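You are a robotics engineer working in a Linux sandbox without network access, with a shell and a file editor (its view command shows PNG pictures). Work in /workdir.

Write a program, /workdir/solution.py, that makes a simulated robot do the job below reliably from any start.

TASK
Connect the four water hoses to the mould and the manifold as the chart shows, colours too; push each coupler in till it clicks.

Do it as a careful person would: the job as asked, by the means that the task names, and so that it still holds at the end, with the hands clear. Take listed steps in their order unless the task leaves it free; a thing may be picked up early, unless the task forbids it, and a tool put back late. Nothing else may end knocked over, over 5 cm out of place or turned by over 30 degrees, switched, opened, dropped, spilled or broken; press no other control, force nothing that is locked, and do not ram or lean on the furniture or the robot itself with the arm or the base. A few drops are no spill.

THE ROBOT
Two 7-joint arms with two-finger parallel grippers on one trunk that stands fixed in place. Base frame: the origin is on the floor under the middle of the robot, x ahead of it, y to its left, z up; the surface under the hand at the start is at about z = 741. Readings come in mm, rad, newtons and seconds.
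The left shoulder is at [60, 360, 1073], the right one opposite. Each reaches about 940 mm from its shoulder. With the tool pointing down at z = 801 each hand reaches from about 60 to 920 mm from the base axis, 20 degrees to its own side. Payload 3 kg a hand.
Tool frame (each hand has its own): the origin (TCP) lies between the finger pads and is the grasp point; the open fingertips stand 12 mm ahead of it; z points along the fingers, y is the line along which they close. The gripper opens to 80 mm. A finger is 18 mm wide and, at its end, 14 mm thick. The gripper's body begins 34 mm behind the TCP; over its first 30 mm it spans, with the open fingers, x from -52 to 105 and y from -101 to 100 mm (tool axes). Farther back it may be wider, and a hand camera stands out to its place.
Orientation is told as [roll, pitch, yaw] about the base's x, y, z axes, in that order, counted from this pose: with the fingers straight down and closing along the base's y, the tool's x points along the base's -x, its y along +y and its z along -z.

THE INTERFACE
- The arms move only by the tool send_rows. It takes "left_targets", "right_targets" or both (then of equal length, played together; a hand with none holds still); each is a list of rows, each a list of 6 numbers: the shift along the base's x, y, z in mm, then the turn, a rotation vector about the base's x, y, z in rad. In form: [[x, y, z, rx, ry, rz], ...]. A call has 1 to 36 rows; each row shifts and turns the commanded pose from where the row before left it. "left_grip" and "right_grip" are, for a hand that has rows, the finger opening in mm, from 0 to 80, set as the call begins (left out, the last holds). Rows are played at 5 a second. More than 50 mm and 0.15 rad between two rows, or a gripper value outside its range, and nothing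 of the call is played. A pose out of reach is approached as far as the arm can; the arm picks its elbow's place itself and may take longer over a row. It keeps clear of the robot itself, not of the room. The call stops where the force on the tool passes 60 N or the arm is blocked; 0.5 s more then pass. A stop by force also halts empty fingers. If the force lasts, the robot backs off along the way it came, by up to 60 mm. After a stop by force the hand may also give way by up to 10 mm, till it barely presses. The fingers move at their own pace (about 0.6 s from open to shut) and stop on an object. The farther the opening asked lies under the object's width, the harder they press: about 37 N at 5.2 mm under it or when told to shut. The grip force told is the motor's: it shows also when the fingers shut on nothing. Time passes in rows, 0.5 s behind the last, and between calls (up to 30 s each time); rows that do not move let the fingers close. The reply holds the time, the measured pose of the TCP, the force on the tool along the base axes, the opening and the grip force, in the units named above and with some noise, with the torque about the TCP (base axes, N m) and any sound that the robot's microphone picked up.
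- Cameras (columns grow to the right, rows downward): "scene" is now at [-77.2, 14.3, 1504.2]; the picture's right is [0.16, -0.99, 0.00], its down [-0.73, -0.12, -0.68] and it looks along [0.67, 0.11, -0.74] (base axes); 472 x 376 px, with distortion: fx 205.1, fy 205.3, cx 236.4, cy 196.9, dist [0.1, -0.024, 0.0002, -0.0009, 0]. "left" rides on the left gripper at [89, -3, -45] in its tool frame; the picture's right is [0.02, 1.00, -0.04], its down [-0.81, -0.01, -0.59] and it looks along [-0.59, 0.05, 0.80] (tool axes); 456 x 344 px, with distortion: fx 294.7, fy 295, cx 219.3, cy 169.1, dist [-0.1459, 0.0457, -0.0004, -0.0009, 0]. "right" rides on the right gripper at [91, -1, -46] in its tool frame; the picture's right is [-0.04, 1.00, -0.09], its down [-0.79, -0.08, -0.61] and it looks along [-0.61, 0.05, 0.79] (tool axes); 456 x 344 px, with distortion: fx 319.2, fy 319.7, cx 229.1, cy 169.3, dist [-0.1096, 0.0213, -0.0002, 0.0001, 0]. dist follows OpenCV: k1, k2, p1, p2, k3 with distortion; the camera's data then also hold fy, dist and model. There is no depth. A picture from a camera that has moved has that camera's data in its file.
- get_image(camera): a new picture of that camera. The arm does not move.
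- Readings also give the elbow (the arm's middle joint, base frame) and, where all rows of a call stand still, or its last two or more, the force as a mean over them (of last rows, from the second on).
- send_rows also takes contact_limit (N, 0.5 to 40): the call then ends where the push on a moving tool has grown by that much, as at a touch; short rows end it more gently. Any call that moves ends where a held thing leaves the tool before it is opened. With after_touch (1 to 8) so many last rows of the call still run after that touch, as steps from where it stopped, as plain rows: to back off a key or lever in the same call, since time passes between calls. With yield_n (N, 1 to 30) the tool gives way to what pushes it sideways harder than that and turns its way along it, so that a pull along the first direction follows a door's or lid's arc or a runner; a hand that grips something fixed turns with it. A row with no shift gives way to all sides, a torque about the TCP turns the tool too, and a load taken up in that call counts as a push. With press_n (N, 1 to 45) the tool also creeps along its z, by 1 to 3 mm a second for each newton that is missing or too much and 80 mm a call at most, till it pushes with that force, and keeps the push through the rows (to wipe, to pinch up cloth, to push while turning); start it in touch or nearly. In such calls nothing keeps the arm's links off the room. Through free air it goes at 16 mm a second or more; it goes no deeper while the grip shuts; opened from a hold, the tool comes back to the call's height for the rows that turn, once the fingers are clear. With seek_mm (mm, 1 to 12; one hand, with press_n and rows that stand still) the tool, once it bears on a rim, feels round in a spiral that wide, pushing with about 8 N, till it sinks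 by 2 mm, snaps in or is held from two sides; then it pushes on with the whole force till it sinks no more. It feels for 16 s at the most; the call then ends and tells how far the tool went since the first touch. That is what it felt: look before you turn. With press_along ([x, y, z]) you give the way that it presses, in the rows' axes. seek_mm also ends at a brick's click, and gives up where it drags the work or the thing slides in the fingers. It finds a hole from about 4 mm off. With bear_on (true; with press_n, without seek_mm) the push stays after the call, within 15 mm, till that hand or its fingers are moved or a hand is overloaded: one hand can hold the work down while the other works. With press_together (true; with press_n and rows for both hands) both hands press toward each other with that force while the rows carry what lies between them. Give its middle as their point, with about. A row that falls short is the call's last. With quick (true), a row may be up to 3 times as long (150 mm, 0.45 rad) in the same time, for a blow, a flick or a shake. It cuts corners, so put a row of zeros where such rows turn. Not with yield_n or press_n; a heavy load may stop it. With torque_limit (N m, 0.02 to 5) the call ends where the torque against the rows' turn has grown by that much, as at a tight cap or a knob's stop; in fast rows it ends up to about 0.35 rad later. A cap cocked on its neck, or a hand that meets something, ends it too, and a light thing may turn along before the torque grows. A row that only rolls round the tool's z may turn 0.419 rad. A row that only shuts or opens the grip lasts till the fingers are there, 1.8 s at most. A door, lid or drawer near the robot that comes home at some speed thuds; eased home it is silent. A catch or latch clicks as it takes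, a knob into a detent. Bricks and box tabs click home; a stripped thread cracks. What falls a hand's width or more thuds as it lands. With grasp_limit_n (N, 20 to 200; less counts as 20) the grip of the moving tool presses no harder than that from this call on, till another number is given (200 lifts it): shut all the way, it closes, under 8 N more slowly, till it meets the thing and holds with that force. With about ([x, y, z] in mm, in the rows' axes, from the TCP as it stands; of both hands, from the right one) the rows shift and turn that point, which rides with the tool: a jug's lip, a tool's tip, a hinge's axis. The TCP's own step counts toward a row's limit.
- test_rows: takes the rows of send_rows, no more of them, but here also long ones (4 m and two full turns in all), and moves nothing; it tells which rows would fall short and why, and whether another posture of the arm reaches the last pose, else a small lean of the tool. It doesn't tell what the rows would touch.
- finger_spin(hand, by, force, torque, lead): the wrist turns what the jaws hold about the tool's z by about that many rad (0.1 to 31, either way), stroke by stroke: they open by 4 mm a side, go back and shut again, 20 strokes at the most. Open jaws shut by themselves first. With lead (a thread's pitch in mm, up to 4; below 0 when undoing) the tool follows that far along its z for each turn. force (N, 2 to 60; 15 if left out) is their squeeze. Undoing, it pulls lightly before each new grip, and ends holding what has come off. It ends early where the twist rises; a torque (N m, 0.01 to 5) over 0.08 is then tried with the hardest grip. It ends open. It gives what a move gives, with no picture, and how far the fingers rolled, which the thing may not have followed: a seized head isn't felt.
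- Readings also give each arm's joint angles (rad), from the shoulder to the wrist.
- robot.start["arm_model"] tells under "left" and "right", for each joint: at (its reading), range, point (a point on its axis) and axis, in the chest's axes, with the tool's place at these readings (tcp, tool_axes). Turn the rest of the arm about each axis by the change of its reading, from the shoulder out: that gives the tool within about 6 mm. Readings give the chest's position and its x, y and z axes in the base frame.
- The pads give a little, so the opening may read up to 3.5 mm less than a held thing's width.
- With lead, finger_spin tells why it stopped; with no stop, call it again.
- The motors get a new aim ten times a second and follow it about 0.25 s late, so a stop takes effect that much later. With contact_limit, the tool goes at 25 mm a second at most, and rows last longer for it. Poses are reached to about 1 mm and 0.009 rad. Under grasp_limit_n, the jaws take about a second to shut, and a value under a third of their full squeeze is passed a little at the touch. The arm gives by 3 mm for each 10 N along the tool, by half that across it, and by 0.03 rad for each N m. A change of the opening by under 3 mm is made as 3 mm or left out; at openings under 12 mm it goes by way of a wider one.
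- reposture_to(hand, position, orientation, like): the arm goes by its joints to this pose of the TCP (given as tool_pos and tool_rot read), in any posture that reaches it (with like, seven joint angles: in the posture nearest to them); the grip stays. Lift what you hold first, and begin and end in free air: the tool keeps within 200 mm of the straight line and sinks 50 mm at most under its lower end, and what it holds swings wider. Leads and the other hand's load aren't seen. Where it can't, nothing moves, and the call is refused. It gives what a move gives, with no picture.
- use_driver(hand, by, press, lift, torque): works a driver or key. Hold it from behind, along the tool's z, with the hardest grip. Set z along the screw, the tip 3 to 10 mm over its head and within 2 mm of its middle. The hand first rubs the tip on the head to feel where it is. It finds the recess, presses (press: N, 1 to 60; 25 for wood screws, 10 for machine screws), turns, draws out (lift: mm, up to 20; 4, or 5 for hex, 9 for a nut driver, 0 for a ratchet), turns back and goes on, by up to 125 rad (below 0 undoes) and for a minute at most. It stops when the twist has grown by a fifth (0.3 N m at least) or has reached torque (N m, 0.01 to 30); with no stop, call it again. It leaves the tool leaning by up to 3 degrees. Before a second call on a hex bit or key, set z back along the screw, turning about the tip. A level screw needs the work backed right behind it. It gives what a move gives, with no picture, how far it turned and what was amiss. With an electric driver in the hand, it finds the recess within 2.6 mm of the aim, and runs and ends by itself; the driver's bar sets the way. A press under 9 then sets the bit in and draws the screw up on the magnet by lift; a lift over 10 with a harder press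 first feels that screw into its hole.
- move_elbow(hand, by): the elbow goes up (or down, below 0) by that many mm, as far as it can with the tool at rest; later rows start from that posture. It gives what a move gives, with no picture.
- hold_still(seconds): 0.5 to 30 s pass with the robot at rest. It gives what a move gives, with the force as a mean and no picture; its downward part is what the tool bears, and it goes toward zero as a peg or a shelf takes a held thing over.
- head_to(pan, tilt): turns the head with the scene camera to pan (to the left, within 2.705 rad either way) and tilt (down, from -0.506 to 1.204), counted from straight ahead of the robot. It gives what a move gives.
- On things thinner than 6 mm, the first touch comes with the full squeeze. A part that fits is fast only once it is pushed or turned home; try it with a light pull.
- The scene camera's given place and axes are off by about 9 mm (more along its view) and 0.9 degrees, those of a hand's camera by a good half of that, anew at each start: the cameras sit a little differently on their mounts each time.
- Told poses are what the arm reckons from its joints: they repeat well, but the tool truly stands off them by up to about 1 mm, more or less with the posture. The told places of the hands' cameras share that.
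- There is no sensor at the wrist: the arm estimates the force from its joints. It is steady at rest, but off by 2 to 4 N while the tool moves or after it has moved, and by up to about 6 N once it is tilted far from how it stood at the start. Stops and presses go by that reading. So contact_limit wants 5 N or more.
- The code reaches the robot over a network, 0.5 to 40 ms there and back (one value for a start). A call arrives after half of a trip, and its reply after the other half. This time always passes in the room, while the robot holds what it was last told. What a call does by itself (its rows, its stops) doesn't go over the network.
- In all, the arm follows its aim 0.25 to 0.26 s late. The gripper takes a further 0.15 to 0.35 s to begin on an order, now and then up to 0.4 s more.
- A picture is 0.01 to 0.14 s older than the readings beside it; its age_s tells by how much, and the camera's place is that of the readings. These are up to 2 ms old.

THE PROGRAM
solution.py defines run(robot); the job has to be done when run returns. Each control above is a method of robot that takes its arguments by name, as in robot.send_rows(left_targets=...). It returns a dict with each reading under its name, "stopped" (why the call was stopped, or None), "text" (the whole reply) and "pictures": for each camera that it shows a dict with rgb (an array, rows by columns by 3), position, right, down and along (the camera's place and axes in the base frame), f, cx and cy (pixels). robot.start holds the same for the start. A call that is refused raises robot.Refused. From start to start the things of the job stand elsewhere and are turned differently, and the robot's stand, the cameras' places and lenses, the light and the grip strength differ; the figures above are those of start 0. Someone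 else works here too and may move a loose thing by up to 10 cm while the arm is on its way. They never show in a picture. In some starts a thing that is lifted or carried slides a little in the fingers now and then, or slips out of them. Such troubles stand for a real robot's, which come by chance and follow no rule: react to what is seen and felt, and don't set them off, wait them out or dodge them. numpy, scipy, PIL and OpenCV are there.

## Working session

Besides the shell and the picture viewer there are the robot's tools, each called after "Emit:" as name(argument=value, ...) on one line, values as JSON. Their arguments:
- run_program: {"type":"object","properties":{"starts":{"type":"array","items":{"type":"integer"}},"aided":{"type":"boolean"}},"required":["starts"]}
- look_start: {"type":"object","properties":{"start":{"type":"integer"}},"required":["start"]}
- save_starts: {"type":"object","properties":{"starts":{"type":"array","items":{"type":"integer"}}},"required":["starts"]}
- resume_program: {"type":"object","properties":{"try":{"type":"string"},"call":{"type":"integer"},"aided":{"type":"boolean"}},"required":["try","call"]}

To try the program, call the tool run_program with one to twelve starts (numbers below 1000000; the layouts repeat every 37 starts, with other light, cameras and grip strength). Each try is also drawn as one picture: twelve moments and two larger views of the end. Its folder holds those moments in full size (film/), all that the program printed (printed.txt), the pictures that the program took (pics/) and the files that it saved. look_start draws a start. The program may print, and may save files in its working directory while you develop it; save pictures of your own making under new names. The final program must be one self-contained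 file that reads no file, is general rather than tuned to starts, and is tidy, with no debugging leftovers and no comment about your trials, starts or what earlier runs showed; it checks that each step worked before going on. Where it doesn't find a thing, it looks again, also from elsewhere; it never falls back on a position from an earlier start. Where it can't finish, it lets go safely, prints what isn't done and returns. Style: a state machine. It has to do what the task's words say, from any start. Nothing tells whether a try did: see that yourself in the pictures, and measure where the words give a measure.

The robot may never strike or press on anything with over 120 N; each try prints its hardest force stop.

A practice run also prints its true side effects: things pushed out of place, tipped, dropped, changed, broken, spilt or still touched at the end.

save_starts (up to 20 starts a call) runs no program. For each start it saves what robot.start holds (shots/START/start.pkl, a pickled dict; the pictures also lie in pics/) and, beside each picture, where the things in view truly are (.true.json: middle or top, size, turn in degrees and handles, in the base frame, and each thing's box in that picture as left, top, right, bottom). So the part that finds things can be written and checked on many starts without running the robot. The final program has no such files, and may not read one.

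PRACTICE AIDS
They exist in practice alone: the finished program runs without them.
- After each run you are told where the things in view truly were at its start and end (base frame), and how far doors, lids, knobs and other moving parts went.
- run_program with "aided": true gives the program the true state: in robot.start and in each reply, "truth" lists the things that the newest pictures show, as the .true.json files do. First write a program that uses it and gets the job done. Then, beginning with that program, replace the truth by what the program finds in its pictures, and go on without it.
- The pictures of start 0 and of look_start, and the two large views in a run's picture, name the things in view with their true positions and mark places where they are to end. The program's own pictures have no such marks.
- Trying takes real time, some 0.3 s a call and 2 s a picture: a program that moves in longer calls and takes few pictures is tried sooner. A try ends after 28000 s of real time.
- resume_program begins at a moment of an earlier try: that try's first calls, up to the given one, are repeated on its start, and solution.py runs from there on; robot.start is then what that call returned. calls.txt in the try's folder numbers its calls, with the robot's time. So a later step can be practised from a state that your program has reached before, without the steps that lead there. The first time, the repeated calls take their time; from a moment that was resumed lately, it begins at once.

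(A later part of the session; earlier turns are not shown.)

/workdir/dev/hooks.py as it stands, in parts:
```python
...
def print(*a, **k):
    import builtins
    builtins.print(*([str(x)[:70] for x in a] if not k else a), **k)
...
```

```bash
cd /workdir && sed -n 1,60p runs/034_start36/log.txt | cut -c1-220; awk '$1>=92 && $1<=116' runs/034_start36/joints.txt | cut -d'|' -f1- | awk -F'|' '{split($1,a," "); print a[1], $2, "|", $3, "|", $4}'; echo; awk '$1>=250 && $1<=268' runs/034_start36/joints.txt | awk -F'|' '{split($1,a," "); print a[1], $2, "|", $3, "|", $4}'; ls runs/033_start36/film runs/033_start36/pics | head -80
```

```text
0 find_mould t=29 cpu2 
28 study_chart t=32 cpu0 
31 find_manifold t=64 cpu3 
60 survey t=88 cpu2  L0 S0 U0
    ease 0.35 0.44 0.43 -0.08
73 choose t=100 cpu0 left blue node 14 anchor None port 3 cost 0.6 lean 25 skew 0 route [-153  123]@84 [-250  127]@84 [-250  176]@42 [-130  -24]@0
    fit blu[-152.3  125.8    8.5] h76.3 r0.0 ro0 s1.000 -> blu[-151.1  126.5    7.2] h79.8 r1.8 ro-0 s0.987 q0.85
76 take_coupler t=113 cpu0 w 18.6
    fit blu[-125.2  -23.4   88. ] h-0.3 r-0.3 ro-0 s0.987 -> blu[-125.7  -24.4   86.2] h0.0 r-0.2 ro1 s0.987 q0.98
90 line_up t=138 cpu0 at [-33.9 -22.9  61.7] pitch 25.2 F [0.9 0.1 0.1] w 18.6
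     ['the left tool went since the first touch: [12.8, -0.2, -1.9]', 'stopped in row 3 (left hand): it sank and bears again, or is held from two sides; the commanded pose is now the measured one']
    call 96 stopped=it sank and bears again, or is held from two sides heard=None F=[-5.2, 1.2, 3.1] at [-17.3 -25.   59.2] w=18.6
96 push_home t=155 cpu0 
    call 113 stopped=None heard=snap F=[-46.3, 5.5, 17.3] at [-44.1 -25.6  65.4] w=6.0
103 push_at_collar t=171 cpu0 
118 survey t=194 cpu2 3:0.4/0.90 L1 S1 U0
    ease 0.20 0.42 0.47 -0.07
131 choose t=206 cpu0 right blue node 0 anchor 3 port 6 cost 0.5 lean 25 skew 0 route [-134 -188]@-36 [-130 -190]@-36 [-130 -257]@-0 [-130 -257]@-0
    fit blu[-130.5 -191.1    8.5] h-36.2 r0.0 ro0 s1.000 -> blu[-130.2 -192.4    7. ] h-33.6 r1.6 ro-0 s0.986 q0.87
134 take_coupler t=221 cpu0 w 18.6
    fit blu[-126.  -256.5   87.8] h0.1 r-0.6 ro0 s0.986 -> blu[-125.1 -257.    87.5] h-0.2 r-0.9 ro1 s0.986 q0.98
149 line_up t=235 cpu0 at [ -35.2 -255.8   59.1] pitch 25.8 F [-0.7 -1.1  0.8] w 18.6
     ['the right tool went since the first touch: [-0.1, -0.1, 0.4]', 'stopped in row 3 (right hand): it sank and bears again, or is held from two sides; the commanded pose is now the measured one']
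    call 155 stopped=it sank and bears again, or is held from two sides heard=None F=[-5.3, -1.2, -2.4] at [ -17.4 -257.4   59.5] w=18.6
155 push_home t=259 cpu0 
    call 167 stopped=None heard=snap F=[-34.8, -9.1, 3.8] at [ -43.1 -257.2   59.6] w=10.2
162 push_at_collar t=268 cpu0 
172 survey t=289 cpu2 3:0.4/0.90 6:-0.6/0.93 L2 S2 U0
    ease 0.33 0.07 0.44 0.51
185 choose t=304 cpu6 left red node 3 anchor None port None cost 1.7 lean 0 skew -25 route [-104   28]@199 [-165   28]@199 [-190   80]@238 [-215  133]@241
    hose [-103.9   27.4    4.2] [ 0.8 -0.6 -0.2]
188 take_hose t=324 cpu0 w 6.0
212 survey t=366 cpu1 3:0.5/0.89 6:-0.5/0.93 L2 S2 U0
    ease -0.25 0.43 0.42 -0.15
225 choose t=376 cpu0 right red node 14 anchor None port 7 cost 0.6 lean 25 skew 0 route [-230 -198]@-74 [-229 -202]@-74 [-130 -323]@-0 [-130 -323]@-0
    fit red[-228.2 -201.3    8.5] h-73.7 r0.0 ro0 s1.000 -> red[-228.8 -202.     7.3] h-74.1 r-3.3 ro0 s0.997 q0.91
228 take_coupler t=395 cpu0 w 18.6
    fit red[-126.8 -323.    87.9] h0.3 r-0.3 ro0 s0.997 -> red[-125.8 -323.4   86.9] h-0.1 r-0.6 ro1 s0.997 q0.98
249 line_up t=412 cpu0 at [ -34.6 -322.5   60.3] pitch 25.2 F [-1.1  1.2  0.6] w 18.6
     ['the right tool went since the first touch: [0.0, -0.1, -0.1]', 'stopped in row 3 (right hand): it sank and bears again, or is held from two sides; the commanded pose is now the measured one']
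    call 255 stopped=it sank and bears again, or is held from two sides heard=None F=[-2.4, -0.9, -1.0] at [ -17.2 -323.4   60.3] w=18.6
255 push_home t=436 cpu0 
    call 266 stopped=None heard=snap F=[-35.0, -5.1, 8.3] at [ -42.7 -323.3   60.1] w=10.2
262 push_at_collar t=444 cpu0 
271 survey t=468 cpu1 3:0.4/0.90 6:-0.8/0.92 7:-0.8/0.99 L3 S3 U0
    ease -0.05 0.45 0.48 0.12
284 choose t=477 cpu0 left red node 0 anchor 7 port 5 cost 0.5 lean 25 skew 0 route [-249   -6]@106 [-250   -2]@106 [-130 -120]@-0 [-130 -120]@-0
    fit red[-248.4   -5.7    8.5] h98.8 r0.0 ro0 s1.000 -> red[-247.8   -4.5    7.2] h102.4 r-2.1 ro-0 s0.995 q0.88
287 take_coupler t=493 cpu0 w 18.6
    fit red[-125.6 -120.2   88. ] h0.2 r-0.3 ro0 s0.995 -> red[-126.7 -120.8   86. ] h0.4 r-0.4 ro2 s0.995 q0.98
305 line_up t=512 cpu0 at [ -33.4 -118.9   61.3] pitch 25.3 F [ 1.3 -0.4 -0.7] w 18.6
     ['the left tool went since the first touch: [0.1, -0.4, -0.3]', 'stopped in row 3 (left hand): it sank and bears again, or is held from two sides; the commanded pose is now the measured one']
    call 312 stopped=it sank and bears again, or is held from two sides heard=None F=[-5.5, 1.6, 0.8] at [ -17.2 -121.1   59.2] w=18.6
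    call 314 stopped=None heard=snap F=[-34.7, 9.6, 4.7] at [ -13.7 -121.    58.8] w=18.6
312 push_home t=525 cpu0 
319 survey t=548 cpu1 3:0.2/0.89 6:-0.6/0.92 5:0.4/0.99 7:-0.6/0.99 L4 S4 U0
    ease -0.06 -0.83 -0.62 -0.00
    ease -0.10 -0.87 -0.66 -0.05
    ease -0.05 -0.82 -0.61 -0.00
    ease -0.34 -0.71 -0.49 -0.03
93  703.4 137.4 816.2  |  0.2 1.5 -1.1  |  18.6
94  728.1 139.6 807.1  |  0.2 0.7 0.1  |  18.6
95  728.3 140.1 807.1  |  0.9 0.1 0.1  |  18.6
96  745.0 139.8 804.6  |  -5.2 1.2 3.1  |  18.6
97  745.7 139.8 804.3  |  -34.1 6.0 6.6  |  18.6
98  748.7 139.7 804.0  |  -34.4 7.0 5.9  |  18.6
99  749.5 139.9 803.8  |  -41.7 5.7 5.9  |  18.6
100  749.5 139.9 803.8  |  -49.3 8.7 7.3  |  18.6
101  749.6 139.9 803.9  |  -52.4 9.2 7.7  |  18.6
102  749.0 140.0 803.8  |  -6.0 1.2 0.2  |  18.6
103  748.9 140.1 803.9  |  -0.8 0.0 1.1  |  28.6
104  715.8 138.5 804.8  |  0.9 0.9 0.0  |  28.6
105  714.9 137.2 804.9  |  0.5 0.4 -1.1  |  28.6
106  714.5 138.1 805.1  |  0.3 0.8 -0.4  |  28.6
107  714.8 137.1 804.9  |  0.3 0.7 0.0  |  28.6
108  714.7 138.2 804.7  |  -0.3 0.8 0.8  |  28.6
109  713.9 137.1 808.1  |  -2.4 -0.6 6.9  |  6.0
110  715.9 136.1 808.6  |  -26.5 2.2 11.5  |  6.0
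111  716.9 136.0 809.1  |  -38.9 4.8 13.4  |  6.0
112  717.2 135.9 809.2  |  -44.2 4.4 16.1  |  6.0
113  718.4 136.4 810.8  |  -46.3 5.5 17.3  |  6.0
114  717.3 136.4 810.6  |  -7.3 0.0 12.1  |  6.0
115  716.3 136.5 811.0  |  0.2 -1.0 0.5  |  30.0
116  707.8 138.0 849.4  |  1.2 0.5 0.3  |  30.0

250  664.6 -168.6 841.1  |  -1.8 1.6 -1.3  |  18.6
252  734.7 -160.8 815.7  |  -1.3 1.4 -2.1  |  18.6
253  759.0 -157.3 805.9  |  -1.8 1.5 0.5  |  18.6
254  759.8 -157.8 805.7  |  -1.1 1.2 0.6  |  18.6
255  777.2 -156.8 805.7  |  -2.4 -0.9 -1.0  |  18.6
256  778.6 -156.5 804.8  |  -31.5 -8.6 4.7  |  18.6
257  781.6 -156.0 804.3  |  -34.9 -9.9 4.3  |  18.6
258  781.7 -155.9 804.3  |  -48.8 -12.8 6.4  |  18.6
259  781.7 -155.9 804.3  |  -48.9 -12.7 6.5  |  18.6
260  781.7 -155.9 804.3  |  -52.5 -13.5 7.0  |  18.6
261  780.7 -156.3 803.9  |  -5.0 -0.6 -1.6  |  18.6
262  781.8 -157.1 805.0  |  -0.3 1.8 -0.3  |  28.6
263  747.0 -159.8 804.2  |  -0.1 0.7 -1.8  |  28.6
264  747.0 -159.9 804.5  |  -0.4 0.5 -0.8  |  10.0
265  748.8 -159.4 805.2  |  -26.3 -6.5 6.5  |  10.0
266  751.8 -159.5 805.5  |  -35.0 -5.1 8.3  |  10.2
267  751.7 -159.6 805.4  |  -1.3 2.5 2.2  |  10.2
268  751.6 -159.7 804.5  |  -0.5 0.8 -0.7  |  30.2
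runs/033_start36/film:
00_0s.png
01_35s.png
02_75s.png
03_117s.png
04_185s.png
05_269s.png
06_389s.png
07_582s.png
08_802s.png
09_962s.png
10_1130s.png
11_1300s.png

runs/033_start36/pics:
000_left.json
000_left.png
000_right.json
000_right.png
000_scene.json
000_scene.png
005_left.json
005_left.png
008_left.json
008_left.png
012_left.json
012_left.png
015_left.json
015_left.png
019_left.json
019_left.png
022_left.json
022_left.png
026_left.json
026_left.png
029_left.json
029_left.png
033_left.json
033_left.png
036_left.json
036_left.png
043_right.json
043_right.png
046_right.json
046_right.png
049_right.json
049_right.png
053_right.json
053_right.png
056_right.json
056_right.png
060_right.json
060_right.png
063_right.json
063_right.png
067_right.json
067_right.png
070_right.json
070_right.png
074_right.json
074_right.png
077_right.json
077_right.png
083_left.json
083_left.png
086_left.json
086_left.png
096_left.json
096_left.png
099_left.json
099_left.png
111_left.json
111_left.png
143_left.json
143_left.png
147_left.json
147_left.png
151_right.json
151_right.png
154_right.json
```

```bash
cd /workdir && cat src/50_coupler.py | head -120; cat src/10_head.py
```

```text
# ---------------------------------------------------------------- couplers

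@dataclass(eq=False)
class Coupler:
    """A coupler's middle, the heading and rise of its spigot, its roll and its size."""
    colour: str
    centre: np.ndarray
    heading: float
    rise: float = 0.0
    roll: float = 0.0
    scale: float = 1.0

    # Ferrule, collar, band, nut and spigot: number of sides, 1 for brass, profile as (along, radius).
    PARTS = ((12, 0, ((TAIL, 5.3), (HEX_REAR, 5.3))),
             (6, 1, ((HEX_REAR, 8.0), (BAND_REAR, 9.8))),
             (6, 0, ((BAND_REAR, 10.4), (BAND_FRONT, 10.4))),
             (6, 1, ((BAND_FRONT, 9.8), (HEX_FRONT - 0.9, 9.8), (HEX_FRONT, 8.9))),
             (16, 1, ((HEX_FRONT, 4.3), (TIP - 1, 4.3), (TIP, 3.3))))

    @property
    def axes(self):
        return Rotation.from_euler("xyz", [self.roll, -self.rise, self.heading]).as_matrix()

    def point(self, along):
        return self.centre + self.scale * np.multiply.outer(along, self.axes[:, 0])

    def carried(self, start, end):
        """Where it comes to be when the hand takes it from one pose to another."""
        turn = end.axes @ start.axes.T
        roll, dip, heading = Rotation.from_matrix(turn @ self.axes).as_euler("xyz")
        return replace(self, centre=end.point + turn @ (self.centre - start.point), heading=heading, rise=-dip,
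                       roll=roll)

    def varied(self, change):
        """Changed by (forward, leftward, up, heading, rise, roll, scale)."""
        shift = change[0] * direction(self.heading) + change[1] * direction(self.heading + np.pi / 2) + change[2] * UP
        heading, rise, roll, scale = change[3:] + [self.heading, self.rise, self.roll, self.scale]
        return Coupler(self.colour, self.centre + shift, heading, rise, roll, scale)

    def brass(self, picture, pixels, blur):
        """How much of its brass is to be seen at the picture's pixels."""
        axes = self.axes * self.scale
        viewer = (picture.centre - self.centre) @ axes[:, 0]
        image = np.zeros(len(pixels))
        far_first = sorted(self.PARTS, key=lambda part: -max(part[2][0][0] - viewer, viewer - part[2][-1][0]))
        for sides, brass, profile in far_first:
            angles = np.arange(sides * len(profile)) * 2 * np.pi / sides
            along, radius = np.repeat(profile, sides, axis=0).T
            corners = np.c_[along, radius * np.cos(angles), radius * np.sin(angles)]
            edges = ConvexHull(picture.project(self.centre + corners @ axes.T), qhull_options="QJ").equations
            inside = ramp((edges[:, :2] @ pixels.T + edges[:, 2:]).max(0), 1.6 * blur, -1.6 * blur)
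            image += inside * (brass - image)
        return image


def coupler_view(picture, coupler, blur, play):
    """(picture, pixels, brass seen) round a coupler that may be play mm off, without fingers and other things."""
    outline = coupler.centre + box_corners((TAIL, TIP + 16), (-22, 22), (-14, 14)) @ coupler.axes.T
    near = picture.cover([outline]) > 0.5
    own = np.zeros(near.shape, bool)
    own[near] = coupler.brass(picture, np.argwhere(near)[:, ::-1], 1.0) > 0.5
    reach = play * picture.focal[0] / np.linalg.norm(coupler.centre - picture.centre)
    other_brass = ndimage.binary_opening((picture.maps["brass"] > 0.5) & ~widened(own, reach), iterations=2)
    hoses = sum(picture.maps[colour] for colour in ("red", "blue") if colour != coupler.colour)
    usable = near & (picture.finger_cover() + hoses < 0.5) & ~widened(other_brass, reach + 2 * blur)
    rows, columns = np.argwhere(usable[::2, ::2]).T * 2
    return picture, np.c_[columns, rows], cv2.GaussianBlur(picture.maps["brass"], (0, 0), blur)[rows, columns]


def fit_coupler(guess, pictures, spread):
    """Fit a coupler to pictures, with spread as the doubt in each of the guess's figures.

    Returns it with how well it matches the worst picture, from 0 to 1.
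    """
    spread, change, coupler = np.asarray(spread, float), np.zeros(7), guess
    for blur, play in ((3.5, 4.5), (1.3, 2.0)):
        views = [coupler_view(picture, coupler, blur, play) for picture in pictures]

        def misses(x):
            trial = guess.varied(x * spread)
            return np.concatenate([x] + [trial.brass(picture, pixels, blur) - seen for picture, pixels, seen in views])

        change = least_squares(misses, change, max_nfev=12, ftol=1e-3).x
        coupler = guess.varied(change * spread)
    drawn = [(coupler.brass(picture, pixels, blur), seen) for picture, pixels, seen in views]
    return coupler, min(np.minimum(*pair).sum() / (np.maximum(*pair).sum() + 5) for pair in drawn)


def find_couplers(picture, z, hidden):
    """(score, coupler) for the couplers that lie level at height z, outside the hidden pixels."""
    brass = picture.maps["brass"] * (1 - hidden)
    stride = max(1, round(1.6 * picture.focal[0] / (picture.centre[2] - z)))
    pixels = np.argwhere(brass[::stride, ::stride] > 0.6)[:, ::-1] * stride
    if len(pixels) == 0:
        return []
    centres = picture.on_level(pixels[::len(pixels) // 4000 + 1], z)
    headings = np.arange(48) * np.pi / 24

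    def share(image, alongs, acrosses):
        offsets = box_corners(alongs, acrosses, [0])
        turned = np.concatenate([Rotation.from_euler("z", heading).apply(offsets) for heading in headings])
        return picture.sample(image, centres[:, None] + turned).reshape(len(centres), len(headings), -1).mean(2)

    shape = (0.3 * share(brass, (-3, 3, 9), (-6, 0, 6)) + 0.3 * share(brass, (14, 18, 22), (-2, 2))
             - 0.25 * share(brass, (15.5, 22), (-8.5, 8.5)) - 0.15 * share(brass, (-2, 7), (-13, 13))
             - 0.2 * share(brass, (-11, 30), (-2, 2)))
    scores = np.array([shape + 0.3 * share(picture.maps[colour], (-13, -9), (-5, 0, 5))
                       + 0.1 * share(picture.maps[colour], (-35, -40, -45), [0]) for colour in COLOURS])
    found = []
    for place in np.argsort(-scores.max((0, 2))):
        colour, heading = np.unravel_index(scores[:, place].argmax(), (len(COLOURS), len(headings)))
        score = scores[colour, place, heading]
        if score > 0.55 and all(np.linalg.norm(centres[place] - other.centre) > 15 for _, other in found):
            found.append((score, Coupler(COLOURS[colour], centres[place], headings[heading])))
    return found


"""Connect the four water hoses to the mould and the manifold as the chart shows.

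The robot finds the ports, calibrates both hand cameras on their holes and reads the chart.  Then it surveys the
bench before each move.  It plugs in a coupler that it can take, or else first lays a hose so that it can.

The states of the machine, which is the class Job at the end of this file:

    find_mould -> study_chart -> find_manifold -> survey
    survey     -> choose | finish
    survey     -> grip_in_port -> try_pull -> push_in | release, if a coupler may be loose in its port
    choose     -> rake -> lay_down, if a hose lies too near the ports to be gripped
    choose     -> take_coupler | take_hose -> carry
    carry      -> lay_down -> survey
    carry      -> line_up -> push_in -> (push_home -> (push_at_collar)) -> release -> survey
    any state  -> recover -> survey, if its step did not work

Lengths are in mm and angles in rad, in the base frame unless said otherwise.  A depth is counted from the ports
toward the robot.
"""
import itertools
import re
from contextlib import suppress
from dataclasses import dataclass, replace

import cv2
import numpy as np
from scipy import ndimage
from scipy.optimize import least_squares
from scipy.spatial import ConvexHull, KDTree
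from scipy.spatial.transform import Rotation
from scipy.special import ndtr

DEG = np.pi / 180
UP = np.array([0.0, 0.0, 1.0])
TOOL_DOWN = np.diag([-1.0, 1.0, -1.0])
COLOURS = ("blue", "red", "black")
HOSES = ("black", "black", "blue", "red")

ROUGH_BENCH_Z = 741.0       # for looking and passing over; the true height is measured
PORT_HEIGHT = 52.0          # of a port's axis over the bench
PORT_SPACING = 48.0
LABEL_RISE = 21.0           # from a manifold port up to its coloured label
BENCH_DEPTH = 280.0         # of bench in front of the ports
BENCH_SIDES = (-620.0, 470.0)       # between these a hose may be laid down
CHART_DEPTH, CHART_SPAN = 135.0, 370.0      # the chart stands behind this depth, within this span

# A coupler, along its axis from its middle.
TIP, HEX_FRONT, BAND_FRONT, BAND_REAR, HEX_REAR, TAIL = 25.4, 11.5, -5.4, -15.5, -18.5, -30.5
HEX_FLAT, HOSE_RADIUS = 8.5, 4.0    # how high a coupler's and a hose's axis lie
LINK = 8.0                          # a hose is followed link by link
HOSE_LENGTHS = {"black": 345.0, "blue": 390.0, "red": 390.0}    # roughly, between the couplers


class Setback(Exception):
    """A step did not work; the job goes on from a new look."""


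class GiveUp(Exception):
    """The job cannot be finished."""


def unit(v):
    return v / np.linalg.norm(v, axis=-1, keepdims=True)


def wrap(angle):
    return (angle + np.pi) % (2 * np.pi) - np.pi


def direction(heading):
    return np.array([np.cos(heading), np.sin(heading), 0.0])


def heading_of(v):
    return float(np.arctan2(v[1], v[0]))


def ramp(x, low, high):
    """0 at low, 1 at high, linear between."""
    return np.clip((x - low) / (high - low), 0.0, 1.0)


def at_height(point, z):
    return np.array([point[0], point[1], z])
```

View /workdir/runs/033_start36/film/06_389s.png

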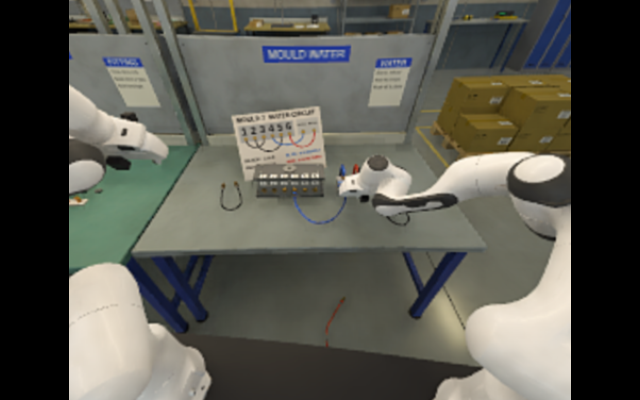

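```bash
cd /workdir && grep -n "def grip_on" -A14 src/*.py; grep -n "def seated_coupler" -A8 src/*.py; grep -n "^GRIP\|^LEANS\|^LAY_HEIGHT" src/*.py; ls runs/033_start36/pics | sed -n 80,130p | tr '\n' ' '
```

```text
src/60_plan.py:22:def grip_on(arm, coupler, heading, lean):
src/60_plan.py-23-    """The pose that grips a coupler."""
src/60_plan.py-24-    point = coupler.centre - GRIP_BACK * direction(coupler.heading) + GRIP_RISE * UP
src/60_plan.py-25-    return arm.facing(point, heading, lean + coupler.rise * np.cos(heading - coupler.heading))
src/60_plan.py-26-
src/60_plan.py-27-
src/60_plan.py-28-def pinch_on(arm, point, heading, lean, bench_z):
src/60_plan.py-29-    """The pose that grips a hose at this point, the fingertips just clear of the bench."""
src/60_plan.py-30-    lowest = bench_z + 1.3 + 12 * np.cos(lean) + 9 * abs(np.sin(lean))
src/60_plan.py-31-    return arm.facing(at_height(point, max(point[2] + 1, lowest)), heading, lean)
src/60_plan.py-32-
src/60_plan.py-33-
src/60_plan.py-34-@dataclass(eq=False)
src/60_plan.py-35-class Hold:
src/60_plan.py-36-    """A way to take a hose at a node of its chain: by a coupler, by a piece of the hose, or with neither to rake it."""
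src/40_ports.py:113:    def seated_coupler(self, port, colour="", gap=0.0):
src/40_ports.py-114-        """A coupler in the port, gap mm short of its seat."""
src/40_ports.py-115-        return Coupler(colour, self.ports[port] - (HEX_FRONT + gap) * self.inward, self.heading)
src/40_ports.py-116-
src/40_ports.py-117-    def boxes(self, seated=()):
src/40_ports.py-118-        """The mould, the manifold, its feed pipes and the ports, each as its local x, y and z ranges."""
src/40_ports.py-119-        mould, manifold = self.port_ys[:6], self.port_ys[6:]
src/40_ports.py-120-        boxes = [((8, 128), (mould.min() - 48, mould.max() + 48), (0, 120)),
src/40_ports.py-121-                 ((8, 96), (manifold.min() - 32, manifold.max() + 32), (0, 84))]
src/60_plan.py:3:GRIP_BACK, GRIP_RISE, GRIP_OPENING = 4.0, 7.3, 29.0     # the TCP from a coupler's middle; the open fingers
src/60_plan.py:4:LEANS, TOW_LEANS = np.radians([25, 33]), np.radians([0, 15, -15, 30])
215_left.png 223_right.json 223_right.png 226_right.json 226_right.png 239_right.json 239_right.png 268_right.json 268_right.png 271_right.json 271_right.png 275_left.json 275_left.png 278_left.json 278_left.png 282_left.json 282_left.png 285_left.json 285_left.png 289_right.json 289_right.png 292_right.json 292_right.png 300_right.json 300_right.png 303_right.json 303_right.png 326_right.json 326_right.png 329_right.json 329_right.png 334_left.json 334_left.png 337_left.json 337_left.png 340_left.json 340_left.png 343_left.json 343_left.png 347_right.json 347_right.png 350_right.json 350_right.png 358_left.json 358_left.png 361_left.json 361_left.png 383_left.json 383_left.png 386_left.json 386_left.png 
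```

```bash
cd /workdir && cp solution.py /tmp/sol_dev_034.py && cat > solution.py <<'EOF'
import numpy as np
def run(robot):
    def show(tag, o): print(tag, o.get('right_tool_pos'), o.get('right_tool_rot'), o.get('right_force'), o.get('right_width'), o.get('heard'), o.get('stopped'))
    show('start', robot.start)
    robot.get_image(camera='right'); robot.get_image(camera='scene')
    R=[[0.0]*6]
    o=robot.send_rows(right_targets=R*3); show('rest', o)
    o=robot.send_rows(right_targets=R*3, right_grip=29); show('open', o)
    robot.get_image(camera='right'); robot.get_image(camera='scene')
    o=robot.send_rows(right_targets=R*2); show('rest', o)
    robot.get_image(camera='right'); robot.get_image(camera='scene')
    o=robot.send_rows(right_targets=R*8); show('rest', o)
    robot.get_image(camera='right'); robot.get_image(camera='scene')
EOF
```

```text
(no output)
```

Emit:
resume_program(try="033_start36", call=218)

```text
start 36: the program ran to its end; ended at 386 s after 12 calls; force stops 0; side effects: ww red hose a on the floor; ww red hose b on the floor; picture: runs/035_start36/film.png
truly, at the start (base frame, mm): blue water hose middle [628.0, 65.0, 753.0]; blue hose coupler middle [595.0, 277.0, 754.0], turned -4.0 degrees; blue hose coupler middle [753.0, -111.0, 754.0], turned -136.0 degrees; red water hose middle [605.0, 69.0, 750.0]; red hose coupler middle [717.0, 253.0, 754.0], turned -41.0 degrees; red hose coupler middle [594.0, -144.0, 754.0], turned -168.0 degrees; black water hose middle [724.0, 444.0, 750.0]; black hose coupler middle [816.0, 515.0, 754.0], turned -76.0 degrees; black hose coupler middle [836.0, 454.0, 754.0], turned -60.0 degrees; black water hose middle [704.0, -322.0, 750.0]; black hose coupler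 middle [801.0, -252.0, 754.0], turned -76.0 degrees; black hose coupler middle [826.0, -354.0, 754.0], turned -86.0 degrees
truly, at the end (base frame, mm): blue water hose middle [656.0, 14.0, 778.0]; blue hose coupler middle [751.0, 140.0, 797.0], turned -84.0 degrees; red water hose middle [489.0, -148.0, 12.0]; red hose coupler middle [713.0, -125.0, 14.0], turned -83.0 degrees; black water hose middle [724.0, 444.0, 750.0]; black hose coupler middle [816.0, 515.0, 754.0], turned -76.0 degrees; black hose coupler middle [836.0, 454.0, 754.0], turned -60.0 degrees; black water hose middle [704.0, -322.0, 750.0]; black hose coupler middle [801.0, -252.0, 754.0], turned -76.0 degrees
start [781.2, -156.4, 803.6] [0.009, 0.422, -3.023] [-9.6, 1.0, -0.5] 18.6 None None
rest [781.2, -156.4, 803.6] [0.009, 0.422, -3.023] [-9.5, 1.1, -0.5] 18.6 None None
open [781.0, -156.6, 803.5] [0.009, 0.422, -3.023] [-1.9, 1.4, -0.1] 28.6 thud, thud None
rest [781.0, -156.6, 803.5] [0.009, 0.422, -3.023] [-1.9, 1.4, -0.1] 28.6 None None
rest [781.0, -156.6, 803.5] [0.009, 0.422, -3.023] [-1.9, 1.4, -0.1] 28.6 None None
```

```bash
cd /workdir && ls runs/035_start36/pics; python - <<'EOF'
from PIL import Image
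import glob
fs=sorted(glob.glob('runs/035_start36/pics/*.png'))
print(fs)
r=[f for f in fs if 'right' in f][:3]; s=[f for f in fs if 'scene' in f][:3]
W=Image.new('RGB',(472*3,344+376))
for i,f in enumerate(r): W.paste(Image.open(f),(472*i,0))
for i,f in enumerate(s): W.paste(Image.open(f),(472*i,344))
W.save('v/m.png')
EOF
```

```text
255_right.json
255_right.png
256_scene.json
256_scene.png
259_right.json
259_right.png
260_scene.json
260_scene.png
262_right.json
262_right.png
263_scene.json
263_scene.png
265_right.json
265_right.png
266_scene.json
266_scene.png
['runs/035_start36/pics/255_right.png', 'runs/035_start36/pics/256_scene.png', 'runs/035_start36/pics/259_right.png', 'runs/035_start36/pics/260_scene.png', 'runs/035_start36/pics/262_right.png', 'runs/035_start36/pics/263_scene.png', 'runs/035_start36/pics/265_right.png', 'runs/035_start36/pics/266_scene.png']
```

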